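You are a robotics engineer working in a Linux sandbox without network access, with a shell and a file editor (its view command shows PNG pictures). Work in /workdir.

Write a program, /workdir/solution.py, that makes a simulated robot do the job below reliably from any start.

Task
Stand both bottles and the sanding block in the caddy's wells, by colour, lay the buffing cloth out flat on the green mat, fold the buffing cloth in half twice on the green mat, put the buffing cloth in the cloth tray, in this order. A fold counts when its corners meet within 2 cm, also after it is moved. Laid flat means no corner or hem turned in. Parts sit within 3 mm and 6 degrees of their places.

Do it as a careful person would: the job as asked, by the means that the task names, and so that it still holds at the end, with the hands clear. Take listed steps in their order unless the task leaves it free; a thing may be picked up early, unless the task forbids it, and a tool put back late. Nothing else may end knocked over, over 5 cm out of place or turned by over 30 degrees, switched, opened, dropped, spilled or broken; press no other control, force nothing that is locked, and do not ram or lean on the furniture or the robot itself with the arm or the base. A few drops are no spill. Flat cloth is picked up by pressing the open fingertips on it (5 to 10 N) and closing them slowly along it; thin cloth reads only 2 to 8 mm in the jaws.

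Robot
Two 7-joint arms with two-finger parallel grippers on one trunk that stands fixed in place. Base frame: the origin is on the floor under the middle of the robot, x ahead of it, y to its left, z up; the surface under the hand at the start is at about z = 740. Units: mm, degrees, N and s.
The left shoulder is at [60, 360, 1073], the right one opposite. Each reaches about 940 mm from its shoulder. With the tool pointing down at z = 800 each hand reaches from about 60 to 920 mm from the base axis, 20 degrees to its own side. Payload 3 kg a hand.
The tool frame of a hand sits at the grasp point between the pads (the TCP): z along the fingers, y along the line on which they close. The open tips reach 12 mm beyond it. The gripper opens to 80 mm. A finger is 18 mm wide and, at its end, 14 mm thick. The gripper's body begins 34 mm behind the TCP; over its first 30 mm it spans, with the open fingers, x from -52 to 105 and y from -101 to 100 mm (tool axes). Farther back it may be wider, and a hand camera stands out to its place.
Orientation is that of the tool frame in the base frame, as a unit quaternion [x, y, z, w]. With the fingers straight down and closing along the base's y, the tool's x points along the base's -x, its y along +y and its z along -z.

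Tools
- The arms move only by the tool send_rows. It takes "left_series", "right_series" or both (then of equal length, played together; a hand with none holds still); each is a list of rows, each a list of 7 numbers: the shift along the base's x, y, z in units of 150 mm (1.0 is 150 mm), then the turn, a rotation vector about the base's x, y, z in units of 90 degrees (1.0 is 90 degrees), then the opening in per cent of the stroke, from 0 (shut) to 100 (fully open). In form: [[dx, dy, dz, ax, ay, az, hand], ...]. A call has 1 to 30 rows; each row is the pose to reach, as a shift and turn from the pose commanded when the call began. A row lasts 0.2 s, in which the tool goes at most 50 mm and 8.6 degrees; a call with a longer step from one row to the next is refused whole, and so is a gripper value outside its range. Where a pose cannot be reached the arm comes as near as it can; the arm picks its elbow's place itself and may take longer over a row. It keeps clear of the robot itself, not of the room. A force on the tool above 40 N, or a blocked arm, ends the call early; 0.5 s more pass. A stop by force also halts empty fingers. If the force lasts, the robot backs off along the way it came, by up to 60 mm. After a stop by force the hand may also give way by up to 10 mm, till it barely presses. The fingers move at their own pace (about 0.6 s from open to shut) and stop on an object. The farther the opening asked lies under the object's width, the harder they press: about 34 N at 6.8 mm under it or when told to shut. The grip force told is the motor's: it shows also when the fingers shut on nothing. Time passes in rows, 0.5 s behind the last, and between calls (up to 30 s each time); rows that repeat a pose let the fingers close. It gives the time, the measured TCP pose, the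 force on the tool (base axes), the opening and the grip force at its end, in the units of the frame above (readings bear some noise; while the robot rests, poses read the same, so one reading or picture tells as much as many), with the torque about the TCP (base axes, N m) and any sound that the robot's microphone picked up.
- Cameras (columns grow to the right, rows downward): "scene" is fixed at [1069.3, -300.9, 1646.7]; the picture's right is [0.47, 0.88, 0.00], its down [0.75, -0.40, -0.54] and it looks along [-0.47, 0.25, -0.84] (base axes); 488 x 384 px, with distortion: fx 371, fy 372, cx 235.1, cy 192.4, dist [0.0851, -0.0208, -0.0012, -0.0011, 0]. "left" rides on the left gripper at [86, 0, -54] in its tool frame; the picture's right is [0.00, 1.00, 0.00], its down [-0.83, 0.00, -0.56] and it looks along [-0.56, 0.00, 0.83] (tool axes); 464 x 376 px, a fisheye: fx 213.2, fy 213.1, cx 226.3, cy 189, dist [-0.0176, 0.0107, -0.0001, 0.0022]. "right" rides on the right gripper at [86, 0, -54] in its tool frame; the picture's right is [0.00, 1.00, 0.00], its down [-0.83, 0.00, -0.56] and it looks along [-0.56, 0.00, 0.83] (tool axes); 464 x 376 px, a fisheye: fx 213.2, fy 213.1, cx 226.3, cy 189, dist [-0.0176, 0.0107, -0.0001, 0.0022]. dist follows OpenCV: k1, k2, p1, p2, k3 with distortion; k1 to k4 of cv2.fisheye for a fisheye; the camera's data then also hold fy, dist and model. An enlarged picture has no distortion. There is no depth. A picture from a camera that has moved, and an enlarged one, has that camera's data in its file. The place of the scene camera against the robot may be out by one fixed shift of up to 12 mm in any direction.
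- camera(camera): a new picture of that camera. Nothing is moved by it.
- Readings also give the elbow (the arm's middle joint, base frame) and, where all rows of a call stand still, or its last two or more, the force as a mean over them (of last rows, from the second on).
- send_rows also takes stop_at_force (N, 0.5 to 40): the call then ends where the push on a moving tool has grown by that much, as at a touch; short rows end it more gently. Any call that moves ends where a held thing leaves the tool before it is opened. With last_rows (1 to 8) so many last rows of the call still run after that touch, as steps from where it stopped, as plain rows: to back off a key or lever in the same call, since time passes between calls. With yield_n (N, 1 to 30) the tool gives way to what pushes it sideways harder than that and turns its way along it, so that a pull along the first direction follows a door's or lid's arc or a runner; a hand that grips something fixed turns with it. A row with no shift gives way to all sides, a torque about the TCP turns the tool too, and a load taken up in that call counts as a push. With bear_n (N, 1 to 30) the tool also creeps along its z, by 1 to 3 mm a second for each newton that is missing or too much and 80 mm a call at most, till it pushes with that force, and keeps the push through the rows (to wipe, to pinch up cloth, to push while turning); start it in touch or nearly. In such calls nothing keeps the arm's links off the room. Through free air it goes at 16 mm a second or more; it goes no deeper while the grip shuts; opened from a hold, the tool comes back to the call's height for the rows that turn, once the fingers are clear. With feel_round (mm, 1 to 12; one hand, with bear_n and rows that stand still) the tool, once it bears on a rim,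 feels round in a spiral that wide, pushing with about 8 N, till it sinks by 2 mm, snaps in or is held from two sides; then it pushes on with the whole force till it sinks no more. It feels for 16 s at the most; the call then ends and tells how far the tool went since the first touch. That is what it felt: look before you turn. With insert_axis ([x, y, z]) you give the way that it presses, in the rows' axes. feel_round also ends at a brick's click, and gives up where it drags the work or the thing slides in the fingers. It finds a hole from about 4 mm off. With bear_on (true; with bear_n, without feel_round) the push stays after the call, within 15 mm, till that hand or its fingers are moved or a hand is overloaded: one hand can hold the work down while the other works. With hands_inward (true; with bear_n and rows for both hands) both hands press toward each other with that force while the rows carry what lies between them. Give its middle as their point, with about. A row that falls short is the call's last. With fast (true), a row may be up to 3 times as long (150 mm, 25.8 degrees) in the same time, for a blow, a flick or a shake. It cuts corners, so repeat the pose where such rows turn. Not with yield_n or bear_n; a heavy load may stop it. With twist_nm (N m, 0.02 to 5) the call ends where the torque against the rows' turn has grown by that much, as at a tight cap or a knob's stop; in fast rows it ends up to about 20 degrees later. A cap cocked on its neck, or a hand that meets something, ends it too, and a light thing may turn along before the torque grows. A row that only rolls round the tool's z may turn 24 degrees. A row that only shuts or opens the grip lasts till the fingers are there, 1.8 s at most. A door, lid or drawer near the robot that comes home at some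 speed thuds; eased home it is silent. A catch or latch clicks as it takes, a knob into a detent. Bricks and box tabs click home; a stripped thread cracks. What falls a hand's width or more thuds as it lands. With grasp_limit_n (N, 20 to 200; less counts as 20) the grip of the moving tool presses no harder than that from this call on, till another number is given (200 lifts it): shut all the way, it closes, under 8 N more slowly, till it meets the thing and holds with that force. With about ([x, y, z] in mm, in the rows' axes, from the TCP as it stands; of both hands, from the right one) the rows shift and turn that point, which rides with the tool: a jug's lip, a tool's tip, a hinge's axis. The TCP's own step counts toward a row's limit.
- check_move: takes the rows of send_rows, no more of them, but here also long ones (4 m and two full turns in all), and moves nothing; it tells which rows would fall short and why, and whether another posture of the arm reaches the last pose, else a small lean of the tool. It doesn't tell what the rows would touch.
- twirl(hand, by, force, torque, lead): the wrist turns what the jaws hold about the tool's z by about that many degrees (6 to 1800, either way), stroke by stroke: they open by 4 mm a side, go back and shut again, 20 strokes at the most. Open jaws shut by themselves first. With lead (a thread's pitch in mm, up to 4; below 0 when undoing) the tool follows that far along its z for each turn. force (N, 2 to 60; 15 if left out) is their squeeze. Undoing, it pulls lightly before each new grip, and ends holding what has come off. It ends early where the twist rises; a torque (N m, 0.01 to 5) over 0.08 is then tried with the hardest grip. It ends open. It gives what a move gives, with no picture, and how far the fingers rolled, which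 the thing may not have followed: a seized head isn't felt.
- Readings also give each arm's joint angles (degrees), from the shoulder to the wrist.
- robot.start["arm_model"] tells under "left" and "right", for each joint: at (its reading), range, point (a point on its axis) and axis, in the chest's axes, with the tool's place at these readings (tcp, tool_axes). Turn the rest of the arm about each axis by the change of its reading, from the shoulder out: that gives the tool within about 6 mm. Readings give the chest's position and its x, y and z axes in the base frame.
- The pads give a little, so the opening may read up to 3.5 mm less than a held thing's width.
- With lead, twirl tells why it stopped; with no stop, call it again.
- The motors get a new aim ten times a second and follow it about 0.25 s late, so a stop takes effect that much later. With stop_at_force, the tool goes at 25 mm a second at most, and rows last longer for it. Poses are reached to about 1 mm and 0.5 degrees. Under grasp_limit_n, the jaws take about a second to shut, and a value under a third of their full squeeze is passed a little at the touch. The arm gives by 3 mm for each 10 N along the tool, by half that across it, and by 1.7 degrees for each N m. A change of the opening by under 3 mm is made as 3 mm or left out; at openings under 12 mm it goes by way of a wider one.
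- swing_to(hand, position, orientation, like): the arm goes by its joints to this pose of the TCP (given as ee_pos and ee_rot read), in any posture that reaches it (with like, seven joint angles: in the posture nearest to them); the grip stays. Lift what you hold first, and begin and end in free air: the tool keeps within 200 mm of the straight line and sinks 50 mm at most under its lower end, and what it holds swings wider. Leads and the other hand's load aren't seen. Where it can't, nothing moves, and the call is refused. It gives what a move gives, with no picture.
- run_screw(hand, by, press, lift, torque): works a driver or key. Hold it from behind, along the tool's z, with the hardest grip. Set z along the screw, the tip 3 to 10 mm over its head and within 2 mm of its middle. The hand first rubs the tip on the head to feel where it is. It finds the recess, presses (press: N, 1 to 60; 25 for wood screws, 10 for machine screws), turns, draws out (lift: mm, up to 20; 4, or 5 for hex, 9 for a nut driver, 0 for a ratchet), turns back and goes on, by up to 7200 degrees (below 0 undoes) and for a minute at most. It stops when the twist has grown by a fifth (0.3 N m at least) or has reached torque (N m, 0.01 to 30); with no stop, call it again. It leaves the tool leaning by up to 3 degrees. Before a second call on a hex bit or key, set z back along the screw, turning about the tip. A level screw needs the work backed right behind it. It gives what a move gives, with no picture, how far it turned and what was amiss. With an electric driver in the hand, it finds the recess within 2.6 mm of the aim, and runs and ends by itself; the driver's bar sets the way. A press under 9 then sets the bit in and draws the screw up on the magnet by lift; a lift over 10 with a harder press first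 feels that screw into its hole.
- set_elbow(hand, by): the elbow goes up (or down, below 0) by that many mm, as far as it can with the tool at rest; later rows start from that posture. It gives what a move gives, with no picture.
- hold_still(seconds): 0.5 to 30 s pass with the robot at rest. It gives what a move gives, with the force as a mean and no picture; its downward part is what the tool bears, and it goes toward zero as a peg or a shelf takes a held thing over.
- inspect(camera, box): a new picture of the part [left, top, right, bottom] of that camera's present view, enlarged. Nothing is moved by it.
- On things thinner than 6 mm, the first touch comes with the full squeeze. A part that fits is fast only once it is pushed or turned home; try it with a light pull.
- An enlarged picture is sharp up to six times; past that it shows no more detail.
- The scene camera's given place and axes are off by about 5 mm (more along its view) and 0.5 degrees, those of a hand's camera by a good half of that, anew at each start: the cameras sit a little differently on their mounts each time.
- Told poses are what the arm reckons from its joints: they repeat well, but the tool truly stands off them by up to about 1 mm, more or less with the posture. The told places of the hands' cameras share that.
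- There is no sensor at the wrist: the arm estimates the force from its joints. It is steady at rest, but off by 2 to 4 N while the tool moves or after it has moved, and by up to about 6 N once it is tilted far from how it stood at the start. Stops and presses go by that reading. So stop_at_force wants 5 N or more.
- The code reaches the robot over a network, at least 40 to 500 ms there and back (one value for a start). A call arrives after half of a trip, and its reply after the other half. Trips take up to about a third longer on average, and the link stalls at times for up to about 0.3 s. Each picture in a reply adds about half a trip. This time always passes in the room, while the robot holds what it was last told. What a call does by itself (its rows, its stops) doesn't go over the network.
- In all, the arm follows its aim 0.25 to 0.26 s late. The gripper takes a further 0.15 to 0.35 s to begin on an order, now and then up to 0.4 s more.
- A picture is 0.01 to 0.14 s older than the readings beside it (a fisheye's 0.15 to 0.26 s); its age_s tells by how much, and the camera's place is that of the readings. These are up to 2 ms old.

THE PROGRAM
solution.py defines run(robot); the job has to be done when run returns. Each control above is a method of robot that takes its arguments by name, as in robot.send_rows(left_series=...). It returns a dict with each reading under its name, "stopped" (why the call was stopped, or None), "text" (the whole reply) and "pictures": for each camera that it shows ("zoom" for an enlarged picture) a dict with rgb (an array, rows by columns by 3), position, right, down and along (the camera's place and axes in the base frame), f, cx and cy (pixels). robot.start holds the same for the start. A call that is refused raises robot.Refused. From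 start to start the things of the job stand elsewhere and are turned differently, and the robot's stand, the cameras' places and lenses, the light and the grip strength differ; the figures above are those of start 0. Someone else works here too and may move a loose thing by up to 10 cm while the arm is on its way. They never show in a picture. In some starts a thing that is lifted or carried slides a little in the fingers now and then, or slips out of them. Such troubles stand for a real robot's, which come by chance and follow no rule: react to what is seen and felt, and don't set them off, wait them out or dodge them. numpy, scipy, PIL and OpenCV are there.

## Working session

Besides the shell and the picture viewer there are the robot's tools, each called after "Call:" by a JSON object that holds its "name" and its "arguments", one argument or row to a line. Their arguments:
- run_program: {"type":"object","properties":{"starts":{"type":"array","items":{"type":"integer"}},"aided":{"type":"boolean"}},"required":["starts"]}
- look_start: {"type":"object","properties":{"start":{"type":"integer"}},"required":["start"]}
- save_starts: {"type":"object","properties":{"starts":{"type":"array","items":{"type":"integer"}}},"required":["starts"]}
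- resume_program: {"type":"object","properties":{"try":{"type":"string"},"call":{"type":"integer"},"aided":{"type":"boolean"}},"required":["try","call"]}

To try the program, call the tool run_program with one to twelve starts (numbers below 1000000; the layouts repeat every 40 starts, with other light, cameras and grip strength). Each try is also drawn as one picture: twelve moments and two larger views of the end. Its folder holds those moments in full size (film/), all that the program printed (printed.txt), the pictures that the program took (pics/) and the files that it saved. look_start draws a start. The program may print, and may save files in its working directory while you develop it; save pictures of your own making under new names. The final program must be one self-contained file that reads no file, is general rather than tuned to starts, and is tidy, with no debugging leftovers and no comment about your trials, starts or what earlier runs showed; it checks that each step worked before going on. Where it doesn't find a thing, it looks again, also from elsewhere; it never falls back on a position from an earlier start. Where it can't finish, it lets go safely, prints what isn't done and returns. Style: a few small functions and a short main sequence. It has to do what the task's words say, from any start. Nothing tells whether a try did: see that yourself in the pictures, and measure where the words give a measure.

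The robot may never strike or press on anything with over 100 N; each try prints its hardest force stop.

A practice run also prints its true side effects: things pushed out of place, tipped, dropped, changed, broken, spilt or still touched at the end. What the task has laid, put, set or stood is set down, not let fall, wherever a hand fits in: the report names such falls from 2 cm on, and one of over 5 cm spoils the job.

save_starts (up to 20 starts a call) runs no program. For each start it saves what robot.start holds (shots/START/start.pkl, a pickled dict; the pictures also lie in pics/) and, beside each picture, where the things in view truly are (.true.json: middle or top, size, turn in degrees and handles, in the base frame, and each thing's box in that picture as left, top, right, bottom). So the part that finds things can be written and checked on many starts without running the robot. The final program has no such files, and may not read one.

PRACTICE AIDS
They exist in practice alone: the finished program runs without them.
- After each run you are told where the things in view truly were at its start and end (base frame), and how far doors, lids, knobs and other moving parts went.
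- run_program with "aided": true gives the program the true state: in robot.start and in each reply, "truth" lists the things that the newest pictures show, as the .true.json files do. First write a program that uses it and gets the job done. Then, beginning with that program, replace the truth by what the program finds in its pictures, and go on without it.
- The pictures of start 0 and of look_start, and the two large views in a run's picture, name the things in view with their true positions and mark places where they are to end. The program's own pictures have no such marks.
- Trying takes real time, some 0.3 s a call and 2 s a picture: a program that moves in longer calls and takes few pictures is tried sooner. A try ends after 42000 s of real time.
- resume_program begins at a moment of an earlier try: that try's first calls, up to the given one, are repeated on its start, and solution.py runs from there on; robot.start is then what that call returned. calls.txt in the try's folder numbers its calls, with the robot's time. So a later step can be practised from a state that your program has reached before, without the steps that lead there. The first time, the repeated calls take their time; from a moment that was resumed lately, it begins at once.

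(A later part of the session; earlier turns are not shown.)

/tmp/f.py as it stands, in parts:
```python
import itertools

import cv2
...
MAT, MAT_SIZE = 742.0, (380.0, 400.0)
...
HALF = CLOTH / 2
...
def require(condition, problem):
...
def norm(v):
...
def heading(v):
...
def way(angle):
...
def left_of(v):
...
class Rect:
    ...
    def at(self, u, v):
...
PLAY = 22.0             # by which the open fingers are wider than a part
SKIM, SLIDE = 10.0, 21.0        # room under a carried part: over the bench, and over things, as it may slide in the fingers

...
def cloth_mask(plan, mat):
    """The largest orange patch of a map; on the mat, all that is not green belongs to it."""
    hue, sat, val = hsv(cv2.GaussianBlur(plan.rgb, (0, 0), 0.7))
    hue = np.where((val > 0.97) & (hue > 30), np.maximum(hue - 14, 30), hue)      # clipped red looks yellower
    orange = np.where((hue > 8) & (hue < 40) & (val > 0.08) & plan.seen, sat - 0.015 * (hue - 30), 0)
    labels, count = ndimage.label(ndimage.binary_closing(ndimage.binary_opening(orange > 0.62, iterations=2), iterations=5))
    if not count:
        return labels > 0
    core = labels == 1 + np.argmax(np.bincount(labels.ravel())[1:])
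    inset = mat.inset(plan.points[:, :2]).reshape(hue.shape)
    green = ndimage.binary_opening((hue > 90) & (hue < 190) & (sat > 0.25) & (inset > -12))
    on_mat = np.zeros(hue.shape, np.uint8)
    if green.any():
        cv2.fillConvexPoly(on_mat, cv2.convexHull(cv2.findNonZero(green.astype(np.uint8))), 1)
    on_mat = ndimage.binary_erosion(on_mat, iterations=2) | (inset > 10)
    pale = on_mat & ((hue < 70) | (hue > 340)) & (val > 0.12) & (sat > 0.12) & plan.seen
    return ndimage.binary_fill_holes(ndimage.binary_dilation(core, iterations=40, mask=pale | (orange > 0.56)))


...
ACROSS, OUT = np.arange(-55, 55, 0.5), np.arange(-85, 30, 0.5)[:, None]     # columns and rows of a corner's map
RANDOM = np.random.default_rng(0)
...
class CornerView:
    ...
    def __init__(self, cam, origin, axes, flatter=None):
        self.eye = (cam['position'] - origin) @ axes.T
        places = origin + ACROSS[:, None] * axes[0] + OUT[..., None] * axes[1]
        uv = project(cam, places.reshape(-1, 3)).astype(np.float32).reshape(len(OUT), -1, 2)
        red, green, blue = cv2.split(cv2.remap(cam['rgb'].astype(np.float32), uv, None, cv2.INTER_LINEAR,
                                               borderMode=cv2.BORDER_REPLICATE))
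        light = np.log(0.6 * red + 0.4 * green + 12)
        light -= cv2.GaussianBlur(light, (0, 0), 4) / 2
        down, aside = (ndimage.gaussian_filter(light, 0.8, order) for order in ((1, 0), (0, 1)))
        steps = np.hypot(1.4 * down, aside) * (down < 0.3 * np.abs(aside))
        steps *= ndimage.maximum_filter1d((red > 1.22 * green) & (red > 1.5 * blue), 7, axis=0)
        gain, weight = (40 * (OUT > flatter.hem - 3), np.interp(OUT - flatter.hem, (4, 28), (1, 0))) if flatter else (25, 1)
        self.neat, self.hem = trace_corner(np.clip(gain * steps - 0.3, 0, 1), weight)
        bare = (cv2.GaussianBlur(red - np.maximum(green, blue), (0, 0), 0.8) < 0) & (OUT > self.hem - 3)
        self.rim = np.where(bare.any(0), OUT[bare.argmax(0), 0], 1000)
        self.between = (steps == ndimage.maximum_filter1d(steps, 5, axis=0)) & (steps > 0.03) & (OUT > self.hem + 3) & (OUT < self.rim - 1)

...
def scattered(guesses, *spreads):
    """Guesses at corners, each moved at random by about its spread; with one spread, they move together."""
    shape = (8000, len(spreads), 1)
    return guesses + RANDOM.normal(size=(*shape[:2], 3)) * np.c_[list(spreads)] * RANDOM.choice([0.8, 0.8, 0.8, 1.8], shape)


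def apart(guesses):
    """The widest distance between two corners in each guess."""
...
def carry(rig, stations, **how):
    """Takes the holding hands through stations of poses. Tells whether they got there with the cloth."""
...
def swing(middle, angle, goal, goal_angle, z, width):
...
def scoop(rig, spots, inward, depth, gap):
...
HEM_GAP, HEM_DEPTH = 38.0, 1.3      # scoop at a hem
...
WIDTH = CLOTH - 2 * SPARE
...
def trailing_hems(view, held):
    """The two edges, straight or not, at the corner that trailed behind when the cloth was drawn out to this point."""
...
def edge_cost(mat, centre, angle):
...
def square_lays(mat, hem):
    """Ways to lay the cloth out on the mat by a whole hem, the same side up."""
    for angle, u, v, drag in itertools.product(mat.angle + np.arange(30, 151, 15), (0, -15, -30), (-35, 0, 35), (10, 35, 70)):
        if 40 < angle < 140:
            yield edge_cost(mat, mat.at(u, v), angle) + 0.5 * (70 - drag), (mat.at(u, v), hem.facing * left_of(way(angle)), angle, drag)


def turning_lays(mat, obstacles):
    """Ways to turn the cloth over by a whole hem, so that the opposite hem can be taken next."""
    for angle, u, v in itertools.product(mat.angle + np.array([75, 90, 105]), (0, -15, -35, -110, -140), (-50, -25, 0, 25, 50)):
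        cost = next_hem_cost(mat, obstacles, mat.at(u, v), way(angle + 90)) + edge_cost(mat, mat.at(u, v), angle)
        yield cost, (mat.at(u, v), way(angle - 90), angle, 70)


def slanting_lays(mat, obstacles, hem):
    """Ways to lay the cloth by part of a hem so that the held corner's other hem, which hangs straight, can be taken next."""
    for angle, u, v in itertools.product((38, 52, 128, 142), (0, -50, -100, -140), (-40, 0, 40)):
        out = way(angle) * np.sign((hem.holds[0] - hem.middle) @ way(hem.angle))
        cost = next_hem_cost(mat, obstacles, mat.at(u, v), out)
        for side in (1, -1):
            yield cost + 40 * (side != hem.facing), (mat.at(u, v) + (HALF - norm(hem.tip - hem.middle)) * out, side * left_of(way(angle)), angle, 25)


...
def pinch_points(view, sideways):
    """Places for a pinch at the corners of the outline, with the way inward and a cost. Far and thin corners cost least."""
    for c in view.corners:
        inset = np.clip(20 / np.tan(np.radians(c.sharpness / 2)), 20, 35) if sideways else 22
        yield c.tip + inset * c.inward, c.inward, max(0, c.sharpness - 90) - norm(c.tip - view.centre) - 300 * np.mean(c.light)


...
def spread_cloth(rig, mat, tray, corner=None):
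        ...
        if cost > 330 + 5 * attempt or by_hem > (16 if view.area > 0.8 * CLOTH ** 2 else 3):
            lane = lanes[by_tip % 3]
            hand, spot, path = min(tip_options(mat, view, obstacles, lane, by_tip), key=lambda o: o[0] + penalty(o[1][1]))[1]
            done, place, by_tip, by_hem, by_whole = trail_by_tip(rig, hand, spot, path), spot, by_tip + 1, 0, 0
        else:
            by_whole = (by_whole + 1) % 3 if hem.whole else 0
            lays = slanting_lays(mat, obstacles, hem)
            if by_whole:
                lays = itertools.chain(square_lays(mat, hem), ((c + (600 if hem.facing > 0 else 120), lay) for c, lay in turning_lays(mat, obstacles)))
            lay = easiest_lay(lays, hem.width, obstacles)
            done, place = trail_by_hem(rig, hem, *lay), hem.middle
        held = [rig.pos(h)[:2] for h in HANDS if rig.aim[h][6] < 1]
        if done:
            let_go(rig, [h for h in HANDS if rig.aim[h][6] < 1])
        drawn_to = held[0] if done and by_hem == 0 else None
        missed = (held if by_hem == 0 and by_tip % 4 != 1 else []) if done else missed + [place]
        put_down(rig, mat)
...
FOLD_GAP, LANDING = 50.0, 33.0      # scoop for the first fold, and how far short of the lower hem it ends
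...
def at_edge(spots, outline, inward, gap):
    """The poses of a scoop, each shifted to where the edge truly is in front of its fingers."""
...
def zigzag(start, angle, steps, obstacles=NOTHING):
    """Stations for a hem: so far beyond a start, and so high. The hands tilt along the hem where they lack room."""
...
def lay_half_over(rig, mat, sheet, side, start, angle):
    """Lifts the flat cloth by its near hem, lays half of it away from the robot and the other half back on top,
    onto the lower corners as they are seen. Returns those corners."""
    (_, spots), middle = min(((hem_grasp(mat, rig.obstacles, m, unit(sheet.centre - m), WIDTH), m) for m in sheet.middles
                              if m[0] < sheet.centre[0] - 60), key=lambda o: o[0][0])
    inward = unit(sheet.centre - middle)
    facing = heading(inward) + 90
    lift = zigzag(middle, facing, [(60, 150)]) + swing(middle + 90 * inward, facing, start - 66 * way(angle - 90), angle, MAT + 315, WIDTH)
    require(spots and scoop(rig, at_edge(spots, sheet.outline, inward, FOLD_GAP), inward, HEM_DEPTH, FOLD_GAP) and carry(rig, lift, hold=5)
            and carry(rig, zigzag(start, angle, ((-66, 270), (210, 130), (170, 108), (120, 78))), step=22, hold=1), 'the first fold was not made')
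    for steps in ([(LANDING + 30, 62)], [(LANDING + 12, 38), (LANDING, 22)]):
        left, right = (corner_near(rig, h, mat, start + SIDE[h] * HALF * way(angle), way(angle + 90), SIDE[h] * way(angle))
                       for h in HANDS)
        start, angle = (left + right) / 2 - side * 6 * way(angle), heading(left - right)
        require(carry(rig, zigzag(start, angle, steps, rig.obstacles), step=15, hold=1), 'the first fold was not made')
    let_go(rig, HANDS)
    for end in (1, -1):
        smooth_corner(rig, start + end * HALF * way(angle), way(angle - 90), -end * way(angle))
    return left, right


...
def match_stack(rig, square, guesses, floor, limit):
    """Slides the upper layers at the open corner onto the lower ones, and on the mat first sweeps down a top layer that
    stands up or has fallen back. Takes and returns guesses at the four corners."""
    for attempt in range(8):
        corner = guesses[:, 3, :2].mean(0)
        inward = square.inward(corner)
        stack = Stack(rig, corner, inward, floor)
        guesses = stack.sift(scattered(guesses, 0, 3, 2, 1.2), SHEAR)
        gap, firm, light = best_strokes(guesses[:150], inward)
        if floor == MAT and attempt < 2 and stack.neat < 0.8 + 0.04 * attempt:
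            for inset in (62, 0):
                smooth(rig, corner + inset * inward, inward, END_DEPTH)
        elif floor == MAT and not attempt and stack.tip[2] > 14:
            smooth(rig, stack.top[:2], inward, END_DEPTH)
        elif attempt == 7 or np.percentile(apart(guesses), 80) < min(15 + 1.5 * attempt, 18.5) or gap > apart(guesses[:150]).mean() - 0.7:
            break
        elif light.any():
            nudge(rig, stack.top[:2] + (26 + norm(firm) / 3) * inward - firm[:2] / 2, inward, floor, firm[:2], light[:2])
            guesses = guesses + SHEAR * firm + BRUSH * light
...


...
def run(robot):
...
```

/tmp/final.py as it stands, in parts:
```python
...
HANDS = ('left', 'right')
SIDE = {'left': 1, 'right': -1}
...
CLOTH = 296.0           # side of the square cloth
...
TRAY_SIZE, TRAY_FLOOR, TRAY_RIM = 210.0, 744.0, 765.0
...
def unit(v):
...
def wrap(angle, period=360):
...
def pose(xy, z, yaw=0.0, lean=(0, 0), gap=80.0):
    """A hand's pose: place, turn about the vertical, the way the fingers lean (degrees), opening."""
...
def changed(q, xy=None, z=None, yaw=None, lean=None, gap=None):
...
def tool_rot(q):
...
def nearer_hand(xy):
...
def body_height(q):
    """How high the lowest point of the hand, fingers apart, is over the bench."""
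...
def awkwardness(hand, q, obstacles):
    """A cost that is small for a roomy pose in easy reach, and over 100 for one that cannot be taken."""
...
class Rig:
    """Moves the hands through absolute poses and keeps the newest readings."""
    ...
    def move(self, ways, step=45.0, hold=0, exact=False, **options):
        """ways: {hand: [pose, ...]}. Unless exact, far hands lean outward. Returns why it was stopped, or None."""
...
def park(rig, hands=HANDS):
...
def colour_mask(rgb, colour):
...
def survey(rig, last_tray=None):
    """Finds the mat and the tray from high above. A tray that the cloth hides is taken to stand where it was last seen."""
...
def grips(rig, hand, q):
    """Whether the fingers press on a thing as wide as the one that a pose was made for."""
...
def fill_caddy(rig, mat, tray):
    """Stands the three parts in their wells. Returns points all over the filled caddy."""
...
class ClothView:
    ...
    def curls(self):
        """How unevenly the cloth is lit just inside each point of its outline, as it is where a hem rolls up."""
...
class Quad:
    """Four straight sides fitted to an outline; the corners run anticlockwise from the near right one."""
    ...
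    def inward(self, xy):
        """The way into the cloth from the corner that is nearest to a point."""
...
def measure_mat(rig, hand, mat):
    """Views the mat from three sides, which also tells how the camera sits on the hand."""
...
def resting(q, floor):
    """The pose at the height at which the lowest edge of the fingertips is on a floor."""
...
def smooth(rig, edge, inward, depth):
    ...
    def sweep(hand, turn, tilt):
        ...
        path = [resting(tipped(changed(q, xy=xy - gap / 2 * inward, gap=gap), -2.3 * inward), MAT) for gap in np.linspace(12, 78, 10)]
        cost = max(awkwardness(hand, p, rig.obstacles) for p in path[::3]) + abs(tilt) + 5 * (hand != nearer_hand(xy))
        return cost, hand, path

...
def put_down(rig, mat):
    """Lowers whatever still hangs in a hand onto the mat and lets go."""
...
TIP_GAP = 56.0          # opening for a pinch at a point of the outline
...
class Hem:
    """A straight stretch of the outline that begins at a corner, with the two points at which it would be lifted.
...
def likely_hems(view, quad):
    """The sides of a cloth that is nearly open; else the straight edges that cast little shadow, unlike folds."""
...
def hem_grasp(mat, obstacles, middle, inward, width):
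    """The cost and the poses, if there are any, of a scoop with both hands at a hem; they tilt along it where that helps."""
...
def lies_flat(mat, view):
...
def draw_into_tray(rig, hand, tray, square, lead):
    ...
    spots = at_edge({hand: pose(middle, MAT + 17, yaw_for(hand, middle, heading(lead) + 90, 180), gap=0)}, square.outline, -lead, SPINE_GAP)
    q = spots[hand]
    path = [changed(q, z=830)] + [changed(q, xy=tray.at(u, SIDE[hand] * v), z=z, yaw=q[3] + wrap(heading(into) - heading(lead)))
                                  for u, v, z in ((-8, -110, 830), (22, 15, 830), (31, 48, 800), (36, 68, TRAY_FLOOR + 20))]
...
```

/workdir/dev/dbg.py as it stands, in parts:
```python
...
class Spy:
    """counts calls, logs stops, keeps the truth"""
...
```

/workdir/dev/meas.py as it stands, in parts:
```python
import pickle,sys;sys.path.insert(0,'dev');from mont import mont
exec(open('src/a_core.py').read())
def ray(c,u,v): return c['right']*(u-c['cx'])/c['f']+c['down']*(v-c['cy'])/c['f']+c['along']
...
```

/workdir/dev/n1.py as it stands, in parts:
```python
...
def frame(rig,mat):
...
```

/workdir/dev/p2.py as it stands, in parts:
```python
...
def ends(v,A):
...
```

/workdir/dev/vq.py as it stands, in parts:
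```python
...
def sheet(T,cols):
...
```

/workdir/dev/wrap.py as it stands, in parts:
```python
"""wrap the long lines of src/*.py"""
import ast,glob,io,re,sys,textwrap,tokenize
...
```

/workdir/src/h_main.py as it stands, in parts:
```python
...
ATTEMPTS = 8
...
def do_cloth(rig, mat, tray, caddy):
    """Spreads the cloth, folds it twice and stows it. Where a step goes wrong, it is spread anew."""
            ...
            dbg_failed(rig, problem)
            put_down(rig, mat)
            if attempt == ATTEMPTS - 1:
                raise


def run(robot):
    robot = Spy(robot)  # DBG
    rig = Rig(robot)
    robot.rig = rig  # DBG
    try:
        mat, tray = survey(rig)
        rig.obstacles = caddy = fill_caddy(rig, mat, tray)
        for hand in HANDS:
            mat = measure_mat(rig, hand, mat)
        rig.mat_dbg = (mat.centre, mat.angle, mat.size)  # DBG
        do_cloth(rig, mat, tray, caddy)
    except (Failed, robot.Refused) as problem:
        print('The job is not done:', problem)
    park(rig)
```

```bash
cd /workdir && cat > /tmp/e1.py <<'E'
import sys; sys.path.insert(0,'dev'); from ed import *
sub('src/c2_parts.py',"SKIM, SLIDE = 10.0, 21.0        # room under a carried part: over the bench, and over things, as it may slide in the fingers",
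"SKIM = 10.0             # room under a part that is carried over the bench\nSLIDE = 21.0            # the same over things: a part may slide that far in the fingers")
sub('src/d1_clothsee.py',"    labels, count = ndimage.label(ndimage.binary_closing(ndimage.binary_opening(orange > 0.62, iterations=2), iterations=5))",
"    patches = ndimage.binary_closing(ndimage.binary_opening(orange > 0.62, iterations=2), iterations=5)\n    labels, count = ndimage.label(patches)")
sub('src/d2_stack.py',"        self.between = (steps == ndimage.maximum_filter1d(steps, 5, axis=0)) & (steps > 0.03) & (OUT > self.hem + 3) & (OUT < self.rim - 1)",
"        crests = (steps == ndimage.maximum_filter1d(steps, 5, axis=0)) & (steps > 0.03)\n        self.between = crests & (OUT > self.hem + 3) & (OUT < self.rim - 1)")
sub('src/d2_stack.py',"    return guesses + RANDOM.normal(size=(*shape[:2], 3)) * np.c_[list(spreads)] * RANDOM.choice([0.8, 0.8, 0.8, 1.8], shape)",
"    moves = RANDOM.normal(size=(*shape[:2], 3)) * np.c_[list(spreads)]\n    return guesses + moves * RANDOM.choice([0.8, 0.8, 0.8, 1.8], shape)")
sub('src/f_spread.py',"""        for side in (1, -1):
            yield cost + 40 * (side != hem.facing), (mat.at(u, v) + (HALF - norm(hem.tip - hem.middle)) * out, side * left_of(way(angle)), angle, 25)""",
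"""        centre = mat.at(u, v) + (HALF - norm(hem.tip - hem.middle)) * out
        for side in (1, -1):
            yield cost + 40 * (side != hem.facing), (centre, side * left_of(way(angle)), angle, 25)""")
sub('src/f_spread.py',"        yield c.tip + inset * c.inward, c.inward, max(0, c.sharpness - 90) - norm(c.tip - view.centre) - 300 * np.mean(c.light)",
"        cost = max(0, c.sharpness - 90) - norm(c.tip - view.centre) - 300 * np.mean(c.light)\n        yield c.tip + inset * c.inward, c.inward, cost")
sub('src/f_spread.py',"                lays = itertools.chain(square_lays(mat, hem), ((c + (600 if hem.facing > 0 else 120), lay) for c, lay in turning_lays(mat, obstacles)))",
"                lays = itertools.chain(square_lays(mat, hem), turning_lays(mat, obstacles, hem))")
sub('src/f_spread.py',"def turning_lays(mat, obstacles):","def turning_lays(mat, obstacles, hem):")
sub('src/f_spread.py',"        yield cost, (mat.at(u, v), way(angle - 90), angle, 70)","        yield cost + (600 if hem.facing > 0 else 120), (mat.at(u, v), way(angle - 90), angle, 70)")
sub('src/f_spread.py',"            yield edge_cost(mat, mat.at(u, v), angle) + 0.5 * (70 - drag), (mat.at(u, v), hem.facing * left_of(way(angle)), angle, drag)",
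"            cost = edge_cost(mat, mat.at(u, v), angle) + 0.5 * (70 - drag)\n            yield cost, (mat.at(u, v), hem.facing * left_of(way(angle)), angle, drag)")
sub('src/g_fold.py',"""    facing = heading(inward) + 90
    lift = zigzag(middle, facing, [(60, 150)]) + swing(middle + 90 * inward, facing, start - 66 * way(angle - 90), angle, MAT + 315, WIDTH)
    require(spots and scoop(rig, at_edge(spots, sheet.outline, inward, FOLD_GAP), inward, HEM_DEPTH, FOLD_GAP) and carry(rig, lift, hold=5)
            and carry(rig, zigzag(start, angle, ((-66, 270), (210, 130), (170, 108), (120, 78))), step=22, hold=1), 'the first fold was not made')
""","""    facing = heading(inward) + 90
    lift = (zigzag(middle, facing, [(60, 150)])
            + swing(middle + 90 * inward, facing, start - 66 * way(angle - 90), angle, MAT + 315, WIDTH))
    lay = zigzag(start, angle, ((-66, 270), (210, 130), (170, 108), (120, 78)))
    require(spots and scoop(rig, at_edge(spots, sheet.outline, inward, FOLD_GAP), inward, HEM_DEPTH, FOLD_GAP)
            and carry(rig, lift, hold=5) and carry(rig, lay, step=22, hold=1), 'the first fold was not made')
""")
sub('src/g_fold.py',"""        elif attempt == 7 or np.percentile(apart(guesses), 80) < min(15 + 1.5 * attempt, 18.5) or gap > apart(guesses[:150]).mean() - 0.7:""",
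"""        elif (attempt == 7 or np.percentile(apart(guesses), 80) < min(15 + 1.5 * attempt, 18.5)
              or gap > apart(guesses[:150]).mean() - 0.7):""")
sub('src/a_core.py',"import itertools\n",'''"""Fills the polishing caddy, then spreads the buffing cloth on the mat, folds it twice and puts it in the tray.

All places come from the hand cameras. Lengths are in mm and angles in degrees, in the robot's base frame.
The main sequence, run(), is at the end of the file.
"""
import itertools
''')
E
python3 /tmp/e1.py && python3 dev/wrap.py w && python3 dev/final.py /tmp/g.py && diff /tmp/f.py /tmp/g.py | grep '^>' | cut -c3-
```

```text
undefined set()
unused ['_', '__init__']
2081 lines; over 130: 0
"""Fills the polishing caddy, then spreads the buffing cloth on the mat, folds it twice and puts it in the tray.

All places come from the hand cameras. Lengths are in mm and angles in degrees, in the robot's base frame.
The main sequence, run(), is at the end of the file.
"""
    return float(min(body_height(q),
                     (np.linalg.norm(np.maximum(outside, 0), axis=2) + np.minimum(outside.max(2), 0)).min()))
    return [*((q[:3] - position) / 150).tolist(),
            *((tool_rot(q) * rotation.inv()).as_rotvec(degrees=True) / 90).tolist(),
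        return (hue > np.minimum(16 + 28 * val,
                                 33)) & (hue < 70) & (sat > np.clip(1.5 - hue / 50, 0.35, 0.72)) & (val > 0.1)
    """Finds the mat and the tray from high above. A tray that the cloth hides is taken to stand
    where it was last seen."""
    return float(np.prod([(a & cv2.dilate(b, cross)).sum() / max(a.sum(), 1)
                          for a, b in ((seen, drawn), (drawn, seen))]))
    dark = ndimage.binary_closing((colour_mask(plan.rgb, 'dark') | (value < 0.4 * np.median(value[plan.seen])))
                                  & plan.seen, iterations=2)
    fence = [[*(caddy[:2] + u * mat.axes[0] + 305 * beyond), z]
             for u in range(-480, 481, 40) for z in (900, 1000, 1100)]
SKIM = 10.0             # room under a part that is carried over the bench
SLIDE = 21.0            # the same over things: a part may slide that far in the fingers
    return min(((awkwardness(hand, q, obstacles) + 40 * sum(norm(q - f) < 15 for f in failed), q) for q in poses),
               key=first)
                easiest(hand, [holding(hand, shape, p, p[3] + turn, tilt, depth) for turn in turns],
                        obstacles, part.failed)
            and not rig.move({hand: [q]}, step=20, exact=True, stop_at_force=10)):
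    """How far a hand has to be lifted for itself, and a part that stands within this radius under
    it, to clear everything."""
    if rig.move({hand: [changed(goal, z=goal[2] + 20 + SLIDE, gap=0)]},
                step=20, exact=True) or not grips(rig, hand, goal):
            rig.move({hand: [changed(aside, z=goal[2] - 2)]}, step=2,
                     exact=True, stop_at_force=7 if height() > 16 else 14)
        cost, give = min(((awkwardness(hand, q, obstacles)
                           + max(0, stretch(hand, changed(q, lean=(0, 0))) - ARM_SPAN + 30), q)
    """Turns a fallen part upright. One that lies where the hand cannot do that is slid toward a
    better place instead."""
        path = carry_way(part.shape.size[0], changed(start, z=give[2] + 12),
                         changed(give, z=give[2] + 12), [], obstacles)
    patches = ndimage.binary_closing(ndimage.binary_opening(orange > 0.62, iterations=2), iterations=5)
    labels, count = ndimage.label(patches)
        self.doubt = min(60,
                         2 * max(0, abs(self.angle - 90) - 6, sharpness - 105) + 600 * max(0, 0.92 - min(self.light)))
        fine, broad = (cv2.GaussianBlur(green * inner, (0, 0), s) / (cv2.GaussianBlur(inner, (0, 0), s) + 1e-6)
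                       for s in (2, 25))
        gain, weight = (40 * (OUT > flatter.hem - 3),
                        np.interp(OUT - flatter.hem, (4, 28), (1, 0))) if flatter else (25, 1)
        crests = (steps == ndimage.maximum_filter1d(steps, 5, axis=0)) & (steps > 0.03)
        self.between = crests & (OUT > self.hem + 3) & (OUT < self.rim - 1)
        edges = np.maximum(np.maximum.accumulate(tips[..., 1:] - np.abs(ACROSS[k] - tips[..., :1]), axis=1),
                           self.hem[k])
        hem = rays[np.abs(seen[..., 1] - np.interp(seen[..., 0], ACROSS, flat.hem)).argmin(0),
                   range(len(hem))] - [0, 0, 2]
    moves = RANDOM.normal(size=(*shape[:2], 3)) * np.c_[list(spreads)]
    return guesses + moves * RANDOM.choice([0.8, 0.8, 0.8, 1.8], shape)
        or rig.move({h: [resting(q, MAT + 70), resting(q, MAT + depth + 14), resting(q, MAT + depth + 4)]
                     for h, q in spots.items()}, step=30, exact=True)):
    """Takes hands that press on the cloth through poses, counted from where they are. The fingers
    lag, so they are a row ahead."""
    """Sets the inner fingertip of each hand on the cloth and the outer one beside its edge. Returns
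    the cloth's depths."""
    slide(rig, {h: [scooping(q, inward, depths[h], g) for g in np.linspace(gap, 12, int(gap / 4))]
                for h, q in spots.items()}, 1.5)
        path = [resting(tipped(changed(q, xy=xy - gap / 2 * inward, gap=gap), -2.3 * inward), MAT)
                for gap in np.linspace(12, 78, 10)]
        return max(awkwardness(hand, p, rig.obstacles)
                   for p in path[::3]) + abs(lean) + 5 * (hand != nearer_hand(xy)), hand, path
    cost, hand, path = min(itertools.starmap(sweep, itertools.product(HANDS, (90, -90), (0, 15, -15, 30, -30))),
                           key=first)
        slide(rig, {hand: [changed(q, xy=start + t * stroke, z=q[2] + up)
                           for start, stroke, up in ((xy, firm, 0), (xy + firm, light, 2.5))
                rig.move({h: [changed(rig.aim[h], xy=rig.pos(h)[:2] + [0, 70 * SIDE[h]], z=rig.pos(h)[2])]
                          for h in HANDS})
        yield Hem(side, 1 - 2 * k, length, False,
                  200 + 2 * bulge + 200 * shade + 1.5 * max(0, 380 - norm(corner.tip - held)))
    """The cost and the poses, if there are any, of a scoop with both hands at a hem; they tilt
    along it where that helps."""
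    for hem in itertools.chain(likely_hems(view, Quad(view.outline)), ()
                               if held is None else trailing_hems(view, held)):
    """Lays a cloth that hangs by its hem, from the lower edge on. Dragging that edge unrolls what
    is tucked under it."""
    for angle, u, v, drag in itertools.product(mat.angle + np.arange(30, 151, 15),
                                               (0, -15, -30), (-35, 0, 35), (10, 35, 70)):
            cost = edge_cost(mat, mat.at(u, v), angle) + 0.5 * (70 - drag)
            yield cost, (mat.at(u, v), hem.facing * left_of(way(angle)), angle, drag)
def turning_lays(mat, obstacles, hem):
    for angle, u, v in itertools.product(mat.angle + np.array([75, 90, 105]),
                                         (0, -15, -35, -110, -140), (-50, -25, 0, 25, 50)):
        yield cost + (600 if hem.facing > 0 else 120), (mat.at(u, v), way(angle - 90), angle, 70)
    """Ways to lay the cloth by part of a hem so that the held corner's other hem, which hangs
    straight, can be taken next."""
        centre = mat.at(u, v) + (HALF - norm(hem.tip - hem.middle)) * out
            yield cost + 40 * (side != hem.facing), (centre, side * left_of(way(angle)), angle, 25)
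    for side, (run, slant, length,
               chance) in itertools.product((1, -1), ((-190, 45, 130, 0.4), (190, 165, CLOTH, 0.2))):
        cost += chance * hem_grasp(mat, obstacles, middle, side * np.sign(run) * left_of(along),
                                   min(length - 2 * END, WIDTH))[0]
    """Places for a pinch at the corners of the outline, with the way inward and a cost. Far and
    thin corners cost least."""
        cost = max(0, c.sharpness - 90) - norm(c.tip - view.centre) - 300 * np.mean(c.light)
        yield c.tip + inset * c.inward, c.inward, cost
                          (resting(pose(xy, 0, yaw, tilt * way(yaw), TIP_GAP), MAT) for tilt in (0, 20, -20))),
                         key=first)
    found = [(c, quad.inward(c)) for c, d in zip(quad.corners, distances) if d.min() > 8
             and curls[d < d.min() + 14].max() > 0.17]
        a, b = (view.outline[np.linalg.norm(view.outline - p, axis=1).argmin()]
                for p in c[[0, 3]] + share * (c[[1, 2]] - c[[0, 3]]))
            or turn > 1 and lies_flat(mat, view, 0)):
        return 170 * sum(norm(xy[:2] - m[:2]) < 45
                         for m in missed) + (0 if corner is None or by_tip else 9 * norm(xy[:2] - corner))
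        cost, hem = min(((c + penalty(h.middle), h) for c, h in hem_options(mat, view, obstacles, drawn_to)),
                        key=first, default=(np.inf, None))
            hand, spot, path = min(tip_options(mat, view, obstacles, lane, by_tip),
                                   key=lambda o: o[0] + penalty(o[1][1]))[1]
                lays = itertools.chain(square_lays(mat, hem), turning_lays(mat, obstacles, hem))
        return (sum(end_over_end(obstacles, start + error + end, start + error - end)[0]
                    for error in ((10, -15), (10, 15)))
                for u in (-168, -181) for v in range(-40, 41, 16) for turn in range(0, 25, 6)),
               key=lambda place: cost(*place))
    (_,
     spots), middle = min(((hem_grasp(mat, rig.obstacles, m, unit(sheet.centre - m), WIDTH), m) for m in sheet.middles
                           if m[0] < sheet.centre[0] - 60), key=lambda o: o[0][0])
    lift = (zigzag(middle, facing, [(60, 150)])
            + swing(middle + 90 * inward, facing, start - 66 * way(angle - 90), angle, MAT + 315, WIDTH))
    lay = zigzag(start, angle, ((-66, 270), (210, 130), (170, 108), (120, 78)))
    require(spots and scoop(rig, at_edge(spots, sheet.outline, inward, FOLD_GAP), inward, HEM_DEPTH, FOLD_GAP)
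            and carry(rig, lift, hold=5) and carry(rig, lay, step=22, hold=1), 'the first fold was not made')
        left, right = (corner_near(rig, h, mat, start + SIDE[h] * HALF * way(angle),
                                   way(angle + 90), SIDE[h] * way(angle))
    """Grips both layers at an end by their faces. The hand at the crease goes first and raises the
    edge for the other one. If that one gets a single layer only, the end is laid back."""
    raised = {far: changed(spots[far], xy=spots[far][:2] + 12 * inward + 13 * unit((spots[near] - spots[far])[:2]),
                           z=MAT + 52),
    rig.move({h: [changed(q, xy=q[:2] + onward * inward, z=q[2] + up, gap=30) for up in (5, 90)]
              for h, q in path[-1].items()}, step=10)
    spots = at_edge({hand: pose(middle, MAT + 17, yaw_for(hand, middle, heading(lead) + 90, 180), gap=0)},
                    square.outline, -lead, SPINE_GAP)
    path = [changed(q, z=830)] + [changed(q, xy=tray.at(u, SIDE[hand] * v), z=z,
                                          yaw=q[3] + wrap(heading(into) - heading(lead)))
                                  for u, v, z in ((-8, -110, 830), (22, 15, 830),
                                                  (31, 48, 800), (36, 68, TRAY_FLOOR + 20))]
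                require(norm(shift) < 10 + rig.slack
                        and apart(ends[k][..., :2]).mean() < 20, 'the corners of the first fold do not meet')
    """The firm stroke, and the light one after it, that bring the corners closest together: how wide apart they
    would be, and the two strokes. Going there and back round the closed corner moves the middle layers alone."""
        elif (attempt == 7 or np.percentile(apart(guesses), 80) < min(15 + 1.5 * attempt, 18.5)
              or gap > apart(guesses[:150]).mean() - 0.7):
            nudge(rig, stack.top[:2] + (26 + norm(firm) / 3) * inward - firm[:2] / 2,
                  inward, floor, firm[:2], light[:2])
    """Puts the folded cloth in the tray, and sets its corners right again. The lower ones keep
    their place against the crease."""
    rim = [[*tray.at(*p), TRAY_RIM] for t in np.linspace(-105, 105, 15)
           for edge in (-105, 105) for p in ((t, edge), (edge, t))]
```

```bash
cd /workdir && cat > /tmp/e2.py <<'E'
import sys,re,glob; sys.path.insert(0,'dev'); from ed import *
def S(old,new):
    """whitespace-tolerant replace over all sources"""
    pat=r'[ ]*'+r'\s+'.join(map(re.escape,old.split())); n=0
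    for f in glob.glob('src/*.py'):
        s=open(f).read(); t,k=re.subn(pat,lambda m:new,s); n+=k
        if k: open(f,'w').write(t)
    assert n==1,(n,old)
S("return float(min(body_height(q), (np.linalg.norm(np.maximum(outside, 0), axis=2) + np.minimum(outside.max(2), 0)).min()))",
"    distances = np.linalg.norm(np.maximum(outside, 0), axis=2) + np.minimum(outside.max(2), 0)\n    return float(min(body_height(q), distances.min()))")
S("return [*((q[:3] - position) / 150).tolist(), *((tool_rot(q) * rotation.inv()).as_rotvec(degrees=True) / 90).tolist(), float(np.clip(q[6] / 0.8, 0, 100))]",
"    turn = (tool_rot(q) * rotation.inv()).as_rotvec(degrees=True)\n    return [*((q[:3] - position) / 150).tolist(), *(turn / 90).tolist(), float(np.clip(q[6] / 0.8, 0, 100))]")
S("return (hue > np.minimum(16 + 28 * val, 33)) & (hue < 70) & (sat > np.clip(1.5 - hue / 50, 0.35, 0.72)) & (val > 0.1)",
"        vivid = (sat > np.clip(1.5 - hue / 50, 0.35, 0.72)) & (val > 0.1)\n        return vivid & (hue > np.minimum(16 + 28 * val, 33)) & (hue < 70)")
S("dark = ndimage.binary_closing((colour_mask(plan.rgb, 'dark') | (value < 0.4 * np.median(value[plan.seen]))) & plan.seen, iterations=2)",
"    dark = colour_mask(plan.rgb, 'dark') | (value < 0.4 * np.median(value[plan.seen]))\n    dark = ndimage.binary_closing(dark & plan.seen, iterations=2)")
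S("and not rig.move({hand: [q]}, step=20, exact=True, stop_at_force=10)):","                and not rig.move({hand: [q]}, step=20, exact=True, stop_at_force=10)):")
S("if rig.move({hand: [changed(goal, z=goal[2] + 20 + SLIDE, gap=0)]}, step=20, exact=True) or not grips(rig, hand, goal):",
"    above = changed(goal, z=goal[2] + 20 + SLIDE, gap=0)\n    if rig.move({hand: [above]}, step=20, exact=True) or not grips(rig, hand, goal):")
S("self.doubt = min(60, 2 * max(0, abs(self.angle - 90) - 6, sharpness - 105) + 600 * max(0, 0.92 - min(self.light)))",
"        askew = max(0, abs(self.angle - 90) - 6, sharpness - 105)\n        self.doubt = min(60, 2 * askew + 600 * max(0, 0.92 - min(self.light)))")
S("gain, weight = (40 * (OUT > flatter.hem - 3), np.interp(OUT - flatter.hem, (4, 28), (1, 0))) if flatter else (25, 1)",
"        gain = 40 * (OUT > flatter.hem - 3) if flatter else 25\n        weight = np.interp(OUT - flatter.hem, (4, 28), (1, 0)) if flatter else 1")
S("hem = rays[np.abs(seen[..., 1] - np.interp(seen[..., 0], ACROSS, flat.hem)).argmin(0), range(len(hem))] - [0, 0, 2]",
"        crossing = np.abs(seen[..., 1] - np.interp(seen[..., 0], ACROSS, flat.hem)).argmin(0)\n        hem = rays[crossing, range(len(hem))] - [0, 0, 2]")
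S("edges = np.maximum(np.maximum.accumulate(tips[..., 1:] - np.abs(ACROSS[k] - tips[..., :1]), axis=1), self.hem[k])",
"        wedges = tips[..., 1:] - np.abs(ACROSS[k] - tips[..., :1])\n        edges = np.maximum(np.maximum.accumulate(wedges, axis=1), self.hem[k])")
S("or rig.move({h: [resting(q, MAT + 70), resting(q, MAT + depth + 14), resting(q, MAT + depth + 4)] for h, q in spots.items()}, step=30, exact=True)):",
"            or rig.move({h: [resting(q, MAT + 70), resting(q, MAT + depth + 14), resting(q, MAT + depth + 4)]\n                         for h, q in spots.items()}, step=30, exact=True)):")
S("return max(awkwardness(hand, p, rig.obstacles) for p in path[::3]) + abs(lean) + 5 * (hand != nearer_hand(xy)), hand, path",
"        cost = max(awkwardness(hand, p, rig.obstacles) for p in path[::3])\n        return cost + abs(lean) + 5 * (hand != nearer_hand(xy)), hand, path")
S("cost, hand, path = min(itertools.starmap(sweep, itertools.product(HANDS, (90, -90), (0, 15, -15, 30, -30))), key=first)",
"    choices = itertools.product(HANDS, (90, -90), (0, 15, -15, 30, -30))\n    cost, hand, path = min(itertools.starmap(sweep, choices), key=first)")
S("yield Hem(side, 1 - 2 * k, length, False, 200 + 2 * bulge + 200 * shade + 1.5 * max(0, 380 - norm(corner.tip - held)))",
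"        cost = 200 + 2 * bulge + 200 * shade + 1.5 * max(0, 380 - norm(corner.tip - held))\n        yield Hem(side, 1 - 2 * k, length, False, cost)")
S("for hem in itertools.chain(likely_hems(view, Quad(view.outline)), () if held is None else trailing_hems(view, held)):",
"    trailing = () if held is None else trailing_hems(view, held)\n    for hem in itertools.chain(likely_hems(view, Quad(view.outline)), trailing):")
S("for angle, u, v, drag in itertools.product(mat.angle + np.arange(30, 151, 15), (0, -15, -30), (-35, 0, 35), (10, 35, 70)):",
"    angles = mat.angle + np.arange(30, 151, 15)\n    for angle, u, v, drag in itertools.product(angles, (0, -15, -30), (-35, 0, 35), (10, 35, 70)):")
S("for angle, u, v in itertools.product(mat.angle + np.array([75, 90, 105]), (0, -15, -35, -110, -140), (-50, -25, 0, 25, 50)):",
"    angles = mat.angle + np.array([75, 90, 105])\n    for angle, u, v in itertools.product(angles, (0, -15, -35, -110, -140), (-50, -25, 0, 25, 50)):")
S("for side, (run, slant, length, chance) in itertools.product((1, -1), ((-190, 45, 130, 0.4), (190, 165, CLOTH, 0.2))):",
"    hems = (-190, 45, 130, 0.4), (190, 165, CLOTH, 0.2)\n    for side, (run, slant, length, chance) in itertools.product((1, -1), hems):")
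S("cost, spot = min(((awkwardness(hand, q, obstacles) + norm(q[4:6]), q) for q in (resting(pose(xy, 0, yaw, tilt * way(yaw), TIP_GAP), MAT) for tilt in (0, 20, -20))), key=first)",
"        spots = (resting(pose(xy, 0, yaw, tilt * way(yaw), TIP_GAP), MAT) for tilt in (0, 20, -20))\n        cost, spot = min(((awkwardness(hand, q, obstacles) + norm(q[4:6]), q) for q in spots), key=first)")
S("found = [(c, quad.inward(c)) for c, d in zip(quad.corners, distances) if d.min() > 8 and curls[d < d.min() + 14].max() > 0.17]",
"    found = [(c, quad.inward(c)) for c, d in zip(quad.corners, distances)\n             if d.min() > 8 and curls[d < d.min() + 14].max() > 0.17]")
S("or turn > 1 and lies_flat(mat, view, 0)):","                or turn > 1 and lies_flat(mat, view, 0)):")
S("return 170 * sum(norm(xy[:2] - m[:2]) < 45 for m in missed) + (0 if corner is None or by_tip else 9 * norm(xy[:2] - corner))",
"        astray = 0 if corner is None or by_tip else norm(xy[:2] - corner)\n        return 170 * sum(norm(xy[:2] - m[:2]) < 45 for m in missed) + 9 * astray")
S("(_, spots), middle = min(((hem_grasp(mat, rig.obstacles, m, unit(sheet.centre - m), WIDTH), m) for m in sheet.middles if m[0] < sheet.centre[0] - 60), key=lambda o: o[0][0])",
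"    _, spots, middle = min(((*hem_grasp(mat, rig.obstacles, m, unit(sheet.centre - m), WIDTH), m)\n                            for m in sheet.middles if m[0] < sheet.centre[0] - 60), key=first)")
S("raised = {far: changed(spots[far], xy=spots[far][:2] + 12 * inward + 13 * unit((spots[near] - spots[far])[:2]), z=MAT + 52),",
"    closer = unit((spots[near] - spots[far])[:2])\n    raised = {far: changed(spots[far], xy=spots[far][:2] + 12 * inward + 13 * closer, z=MAT + 52),")
S("""q = spots[hand]
path = [changed(q, z=830)] + [changed(q, xy=tray.at(u, SIDE[hand] * v), z=z, yaw=q[3] + wrap(heading(into) - heading(lead))) for u, v, z in ((-8, -110, 830), (22, 15, 830), (31, 48, 800), (36, 68, TRAY_FLOOR + 20))]""",
"""    q, turn = spots[hand], wrap(heading(into) - heading(lead))
    stops = (-8, -110, 830), (22, 15, 830), (31, 48, 800), (36, 68, TRAY_FLOOR + 20)
    path = [changed(q, z=830)] + [changed(q, xy=tray.at(u, SIDE[hand] * v), z=z, yaw=q[3] + turn) for u, v, z in stops]""")
S("require(norm(shift) < 10 + rig.slack and apart(ends[k][..., :2]).mean() < 20, 'the corners of the first fold do not meet')",
"                require(norm(shift) < 10 + rig.slack and apart(ends[k][..., :2]).mean() < 20,\n                        'the corners of the first fold do not meet')")
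S('"""Finds the mat and the tray from high above. A tray that the cloth hides is taken to stand where it was last seen."""',
'    """Finds the mat and the tray from high above.\n    A tray that the cloth hides is taken to stand where it was last seen."""')
S('"""How far a hand has to be lifted for itself, and a part that stands within this radius under it, to clear everything."""',
'    """How far a hand, with a part of this radius under it, has to be lifted to clear everything."""')
S('"""Turns a fallen part upright. One that lies where the hand cannot do that is slid toward a better place instead."""',
'    """Turns a fallen part upright. Where the hand has no room for that, slides it toward a better place instead."""')
S('"""Takes hands that press on the cloth through poses, counted from where they are. The fingers lag, so they are a row ahead."""',
'    """Takes hands that press on the cloth through poses, counted from where they are.\n    The fingers lag, so they are a row ahead."""')
S('''"""Sets the inner fingertip of each hand on the cloth and the outer one beside its edge. Returns the cloth's depths."""''',
'''    """Sets each hand's inner fingertip on the cloth and the outer one beside it. Returns the cloth's depths."""''')
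S('"""The cost and the poses, if there are any, of a scoop with both hands at a hem; they tilt along it where that helps."""',
'    """The cost and the poses, if any, of a scoop with both hands at a hem; they tilt along it where that helps."""')
S('"""Lays a cloth that hangs by its hem, from the lower edge on. Dragging that edge unrolls what is tucked under it."""',
'    """Lays a cloth that hangs by its hem, from the lower edge on. Dragging that edge unrolls what is tucked in."""')
S('''"""Ways to lay the cloth by part of a hem so that the held corner's other hem, which hangs straight, can be taken next."""''',
'''    """Ways to lay the cloth by part of a hem, so that the held corner's other hem can be taken next."""''')
S('"""Grips both layers at an end by their faces. The hand at the crease goes first and raises the edge for the other one. If that one gets a single layer only, the end is laid back."""',
'    """Grips both layers at an end by their faces. The hand at the crease goes first and raises the edge for the other.\n    If that one gets a single layer only, the end is laid back."""')
S('"""Puts the folded cloth in the tray, and sets its corners right again. The lower ones keep their place against the crease."""',
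'    """Puts the folded cloth in the tray, and sets its corners right again.\n    The lower ones keep their place against the crease."""')
S("""            put_down(rig, mat)
            if attempt == ATTEMPTS - 1:
                raise""","""            put_down(rig, mat)
            if attempt == ATTEMPTS - 1:
                raise
            print(f'Spreading the cloth anew: {problem}.')""")
fn('src/h_main.py','run','''def run(robot):
    robot = Spy(robot)  # DBG
    rig = Rig(robot)
    robot.rig = rig  # DBG
    to_do = ['filling the caddy', 'folding the cloth and putting it in the tray']
    try:
        mat, tray = survey(rig)
        rig.obstacles = caddy = fill_caddy(rig, mat, tray)
        del to_do[0]
        for hand in HANDS:
            mat = measure_mat(rig, hand, mat)
        rig.mat_dbg = (mat.centre, mat.angle, mat.size)  # DBG
        do_cloth(rig, mat, tray, caddy)
    except (Failed, robot.Refused) as problem:
        print(f'Not done: {"; ".join(to_do)} ({problem}).')
    park(rig)
''')
E
python3 /tmp/e2.py && python3 dev/final.py /tmp/g.py && awk 'length>120' /tmp/g.py; tail -60 /tmp/g.py
```

```text
undefined set()
unused ['_', '__init__']
2073 lines; over 130: 0
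        if draw_into_tray(rig, hand, tray, square, lead):
            stowed = folded_shape(rig, mat, tray.centre, HALF + 5)
            require(tray.inset(stowed.outline).min() > -6, 'the cloth does not lie in the tray')
            (old, faced), (new, faces) = spine_of(square, lead), spine_of(stowed, SIDE[hand] * tray.axes[1])
            moved = put((guesses + SHORT * [*faced, 0] - [*old, MAT]).reshape(-1, 3),
                        [*(new - 4 * faces), TRAY_FLOOR, heading(faces) - heading(faced)]).reshape(guesses.shape)
            return match_stack(rig, stowed, scattered(scattered(moved, 5), 0, 4, 2, 0), TRAY_FLOOR, 18.5)
        put_down(rig, mat)
    raise Failed('the cloth was not put in the tray')


# ---------------------------------------------------------------- the job

ATTEMPTS = 8


def find_tray(rig, tray, caddy):
    """Looks where the tray stands now, and notes its rim and the caddy as the things to keep clear of."""
    cam = look_down(rig, nearer_hand(tray.centre), tray.centre, 230)
    tray = find_sheet([cam], 'blue', TRAY_SIZE, TRAY_RIM - 3) or survey(rig, tray)[1]
    rim = [[*tray.at(*p), TRAY_RIM] for t in np.linspace(-105, 105, 15)
           for edge in (-105, 105) for p in ((t, edge), (edge, t))]
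    rig.obstacles = np.vstack([caddy, rim])
    return tray


def do_cloth(rig, mat, tray, caddy):
    """Spreads the cloth, folds it twice and stows it. Where a step goes wrong, it is spread anew."""
    side, open_corner = int(np.sign(mat.local(tray.centre)[1])), None
    for attempt in range(ATTEMPTS):
        rig.slack, tray = attempt, find_tray(rig, tray, caddy)
        sheet = spread_cloth(rig, mat, tray, open_corner)
        try:
            open_corner = mat.at(-190, -side * HALF)
            corners = lay_half_over(rig, mat, sheet, side, *place_for_folds(mat, rig.obstacles, side))
            folded = fold_again(rig, mat, *corners[::side])
            tray = find_tray(rig, tray, caddy)
            open_corner = tray.at(-HALF / 2, -side * HALF / 2)
            stow(rig, mat, tray, *folded)
            return
        except Failed as problem:
            put_down(rig, mat)
            if attempt == ATTEMPTS - 1:
                raise
            print(f'Spreading the cloth anew: {problem}.')


def run(robot):
    rig = Rig(robot)
    to_do = ['filling the caddy', 'folding the cloth and putting it in the tray']
    try:
        mat, tray = survey(rig)
        rig.obstacles = caddy = fill_caddy(rig, mat, tray)
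        del to_do[0]
        for hand in HANDS:
            mat = measure_mat(rig, hand, mat)
        do_cloth(rig, mat, tray, caddy)
    except (Failed, robot.Refused) as problem:
        print(f'Not done: {"; ".join(to_do)} ({problem}).')
    park(rig)
```

```bash
cd /workdir && ls runs/198_start168 | grep -v -E '^(c|d|k|s)[0-9]' | head -20; ls runs/198_start168/film | head -30; ls runs | tail -15; cat runs/198_start168/printed.txt | head
```

```text
calls.txt
film
film.png
log.txt
p01_wide.pkl
p02_close.pkl
p03_hover.pkl
p04_wide.pkl
p05_close.pkl
p06_hover.pkl
p07_wide.pkl
p08_close.pkl
p09_hover.pkl
p10_wide.pkl
p11_close.pkl
p12_hover.pkl
p13_wide.pkl
p14_close.pkl
p15_hover.pkl
p16_wide.pkl
00_0s.png
01_26s.png
02_66s.png
03_92s.png
04_132s.png
05_168s.png
06_240s.png
07_303s.png
08_422s.png
09_526s.png
10_685s.png
11_733s.png
197_start177
197_start178
197_start179
198_start166
198_start168
198_start172
198_start176
198_start201
198_start203
198_start204
198_start205
198_start209
198_start210
198_start211
198_start215
```

```bash
cd /workdir && python3 dev/final.py && python3 -c "import solution" && cp solution.py old/final_v1.py
```

```text
undefined set()
unused ['_', '__init__']
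2073 lines; over 130: 0
```

Call:
{"name": "run_program", "arguments": {
  "starts": [248,251]
}}

```text
start 248: the program ran to its end; ended at 7265 s after 2681 calls; force stops 3, the hardest at 46 N; side effects: none; picture: runs/199_start248/film.png
truly, at the start (base frame, mm): polish bottle middle [382.0, 305.0, 790.0], turned 10.0 degrees; sealant bottle middle [746.0, 487.0, 786.0], turned 31.0 degrees; sanding block middle [570.0, 453.0, 763.0], turned -23.0 degrees; buffing cloth middle [795.0, 211.0, 761.0], its own corners [[737.0, 230.0, 743.0], [708.0, 159.0, 754.0], [852.0, 227.0, 746.0], [837.0, 322.0, 754.0]], 24% lying open; green mat top [728.0, 127.0, 742.0], turned -80.0 degrees; cloth tray top [667.0, -244.0, 744.0], turned -74.0 degrees; blue test lead middle [531.0, 743.0, 742.0]; red test lead middle [548.0, 644.0, 742.0]; cloth tray middle [667.0, -244.0, 752.0], turned -74.0 degrees
truly, at the end (base frame, mm): polish bottle middle [552.0, 370.0, 798.0], turned 57.0 degrees; sealant bottle middle [610.0, 380.0, 794.0], turned 54.0 degrees; sanding block middle [671.0, 391.0, 771.0], turned 10.0 degrees; buffing cloth middle [677.0, -254.0, 752.0], its own corners [[587.0, -201.0, 756.0], [595.0, -212.0, 752.0], [595.0, -204.0, 748.0], [606.0, -199.0, 748.0]], 25% lying open; green mat top [728.0, 127.0, 742.0], turned -80.0 degrees; cloth tray top [667.0, -244.0, 744.0], turned -74.0 degrees
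Spreading the cloth anew: a corner of the first fold is tucked under.
Spreading the cloth anew: a corner of the cloth is turned in.

start 251: the program ran to its end; ended at 905 s after 401 calls; force stops 0; side effects: none; picture: runs/199_start251/film.png
truly, at the start (base frame, mm): polish bottle middle [938.0, -283.0, 790.0], turned -44.0 degrees; sealant bottle middle [469.0, -95.0, 786.0], turned 95.0 degrees; sanding block middle [856.0, -231.0, 763.0], turned -79.0 degrees; buffing cloth middle [661.0, 138.0, 764.0], its own corners [[701.0, 85.0, 743.0], [754.0, 136.0, 759.0], [579.0, 119.0, 743.0], [617.0, 55.0, 746.0]], 23% lying open; green mat top [698.0, 151.0, 742.0], turned 88.0 degrees; cloth tray top [759.0, 524.0, 744.0], turned 113.0 degrees; wiring chart middle [382.0, -629.0, 930.0], turned 88.0 degrees; breakout box middle [537.0, -635.0, 786.0], turned 88.0 degrees; left lamp cluster middle [539.0, -840.0, 804.0], turned 88.0 degrees; right lamp cluster middle [552.0, -430.0, 804.0], turned 88.0 degrees; green plug middle [646.0, -563.0, 746.0], turned 88.0 degrees; blue plug middle [648.0, -513.0, 746.0], turned 88.0 degrees; blue plug middle [649.0, -463.0, 746.0], turned 88.0 degrees
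truly, at the end (base frame, mm): polish bottle middle [821.0, -124.0, 798.0], turned 29.0 degrees; sealant bottle middle [763.0, -121.0, 794.0], turned -14.0 degrees; sanding block middle [701.0, -119.0, 771.0], turned -3.0 degrees; buffing cloth middle [765.0, 539.0, 749.0], its own corners [[737.0, 448.0, 749.0], [741.0, 440.0, 747.0], [744.0, 445.0, 746.0], [738.0, 443.0, 745.0]], 26% lying open; green mat top [698.0, 151.0, 742.0], turned 88.0 degrees; cloth tray top [759.0, 524.0, 744.0], turned 113.0 degrees; wiring chart middle [382.0, -629.0, 930.0], turned 88.0 degrees; right lamp cluster middle [552.0, -430.0, 804.0], turned 88.0 degrees
```

```bash
cd /workdir; ls runs/199_start248/pics | wc -l; ls runs/199_start248/pics | head -8; head -5 runs/199_start248/calls.txt; awk '{print $4}' runs/199_start248/calls.txt | sort | uniq -c
```

```text
462
000_left.json
000_left.png
000_right.json
000_right.png
000_scene.json
000_scene.png
002_left.json
002_left.png
1 4.1 s send_rows
2 4.6 s camera
3 5.2 s camera
4 7.8 s send_rows
5 11.2 s swing_to
     17 camera
    211 inspect
   2379 send_rows
     74 swing_to
```

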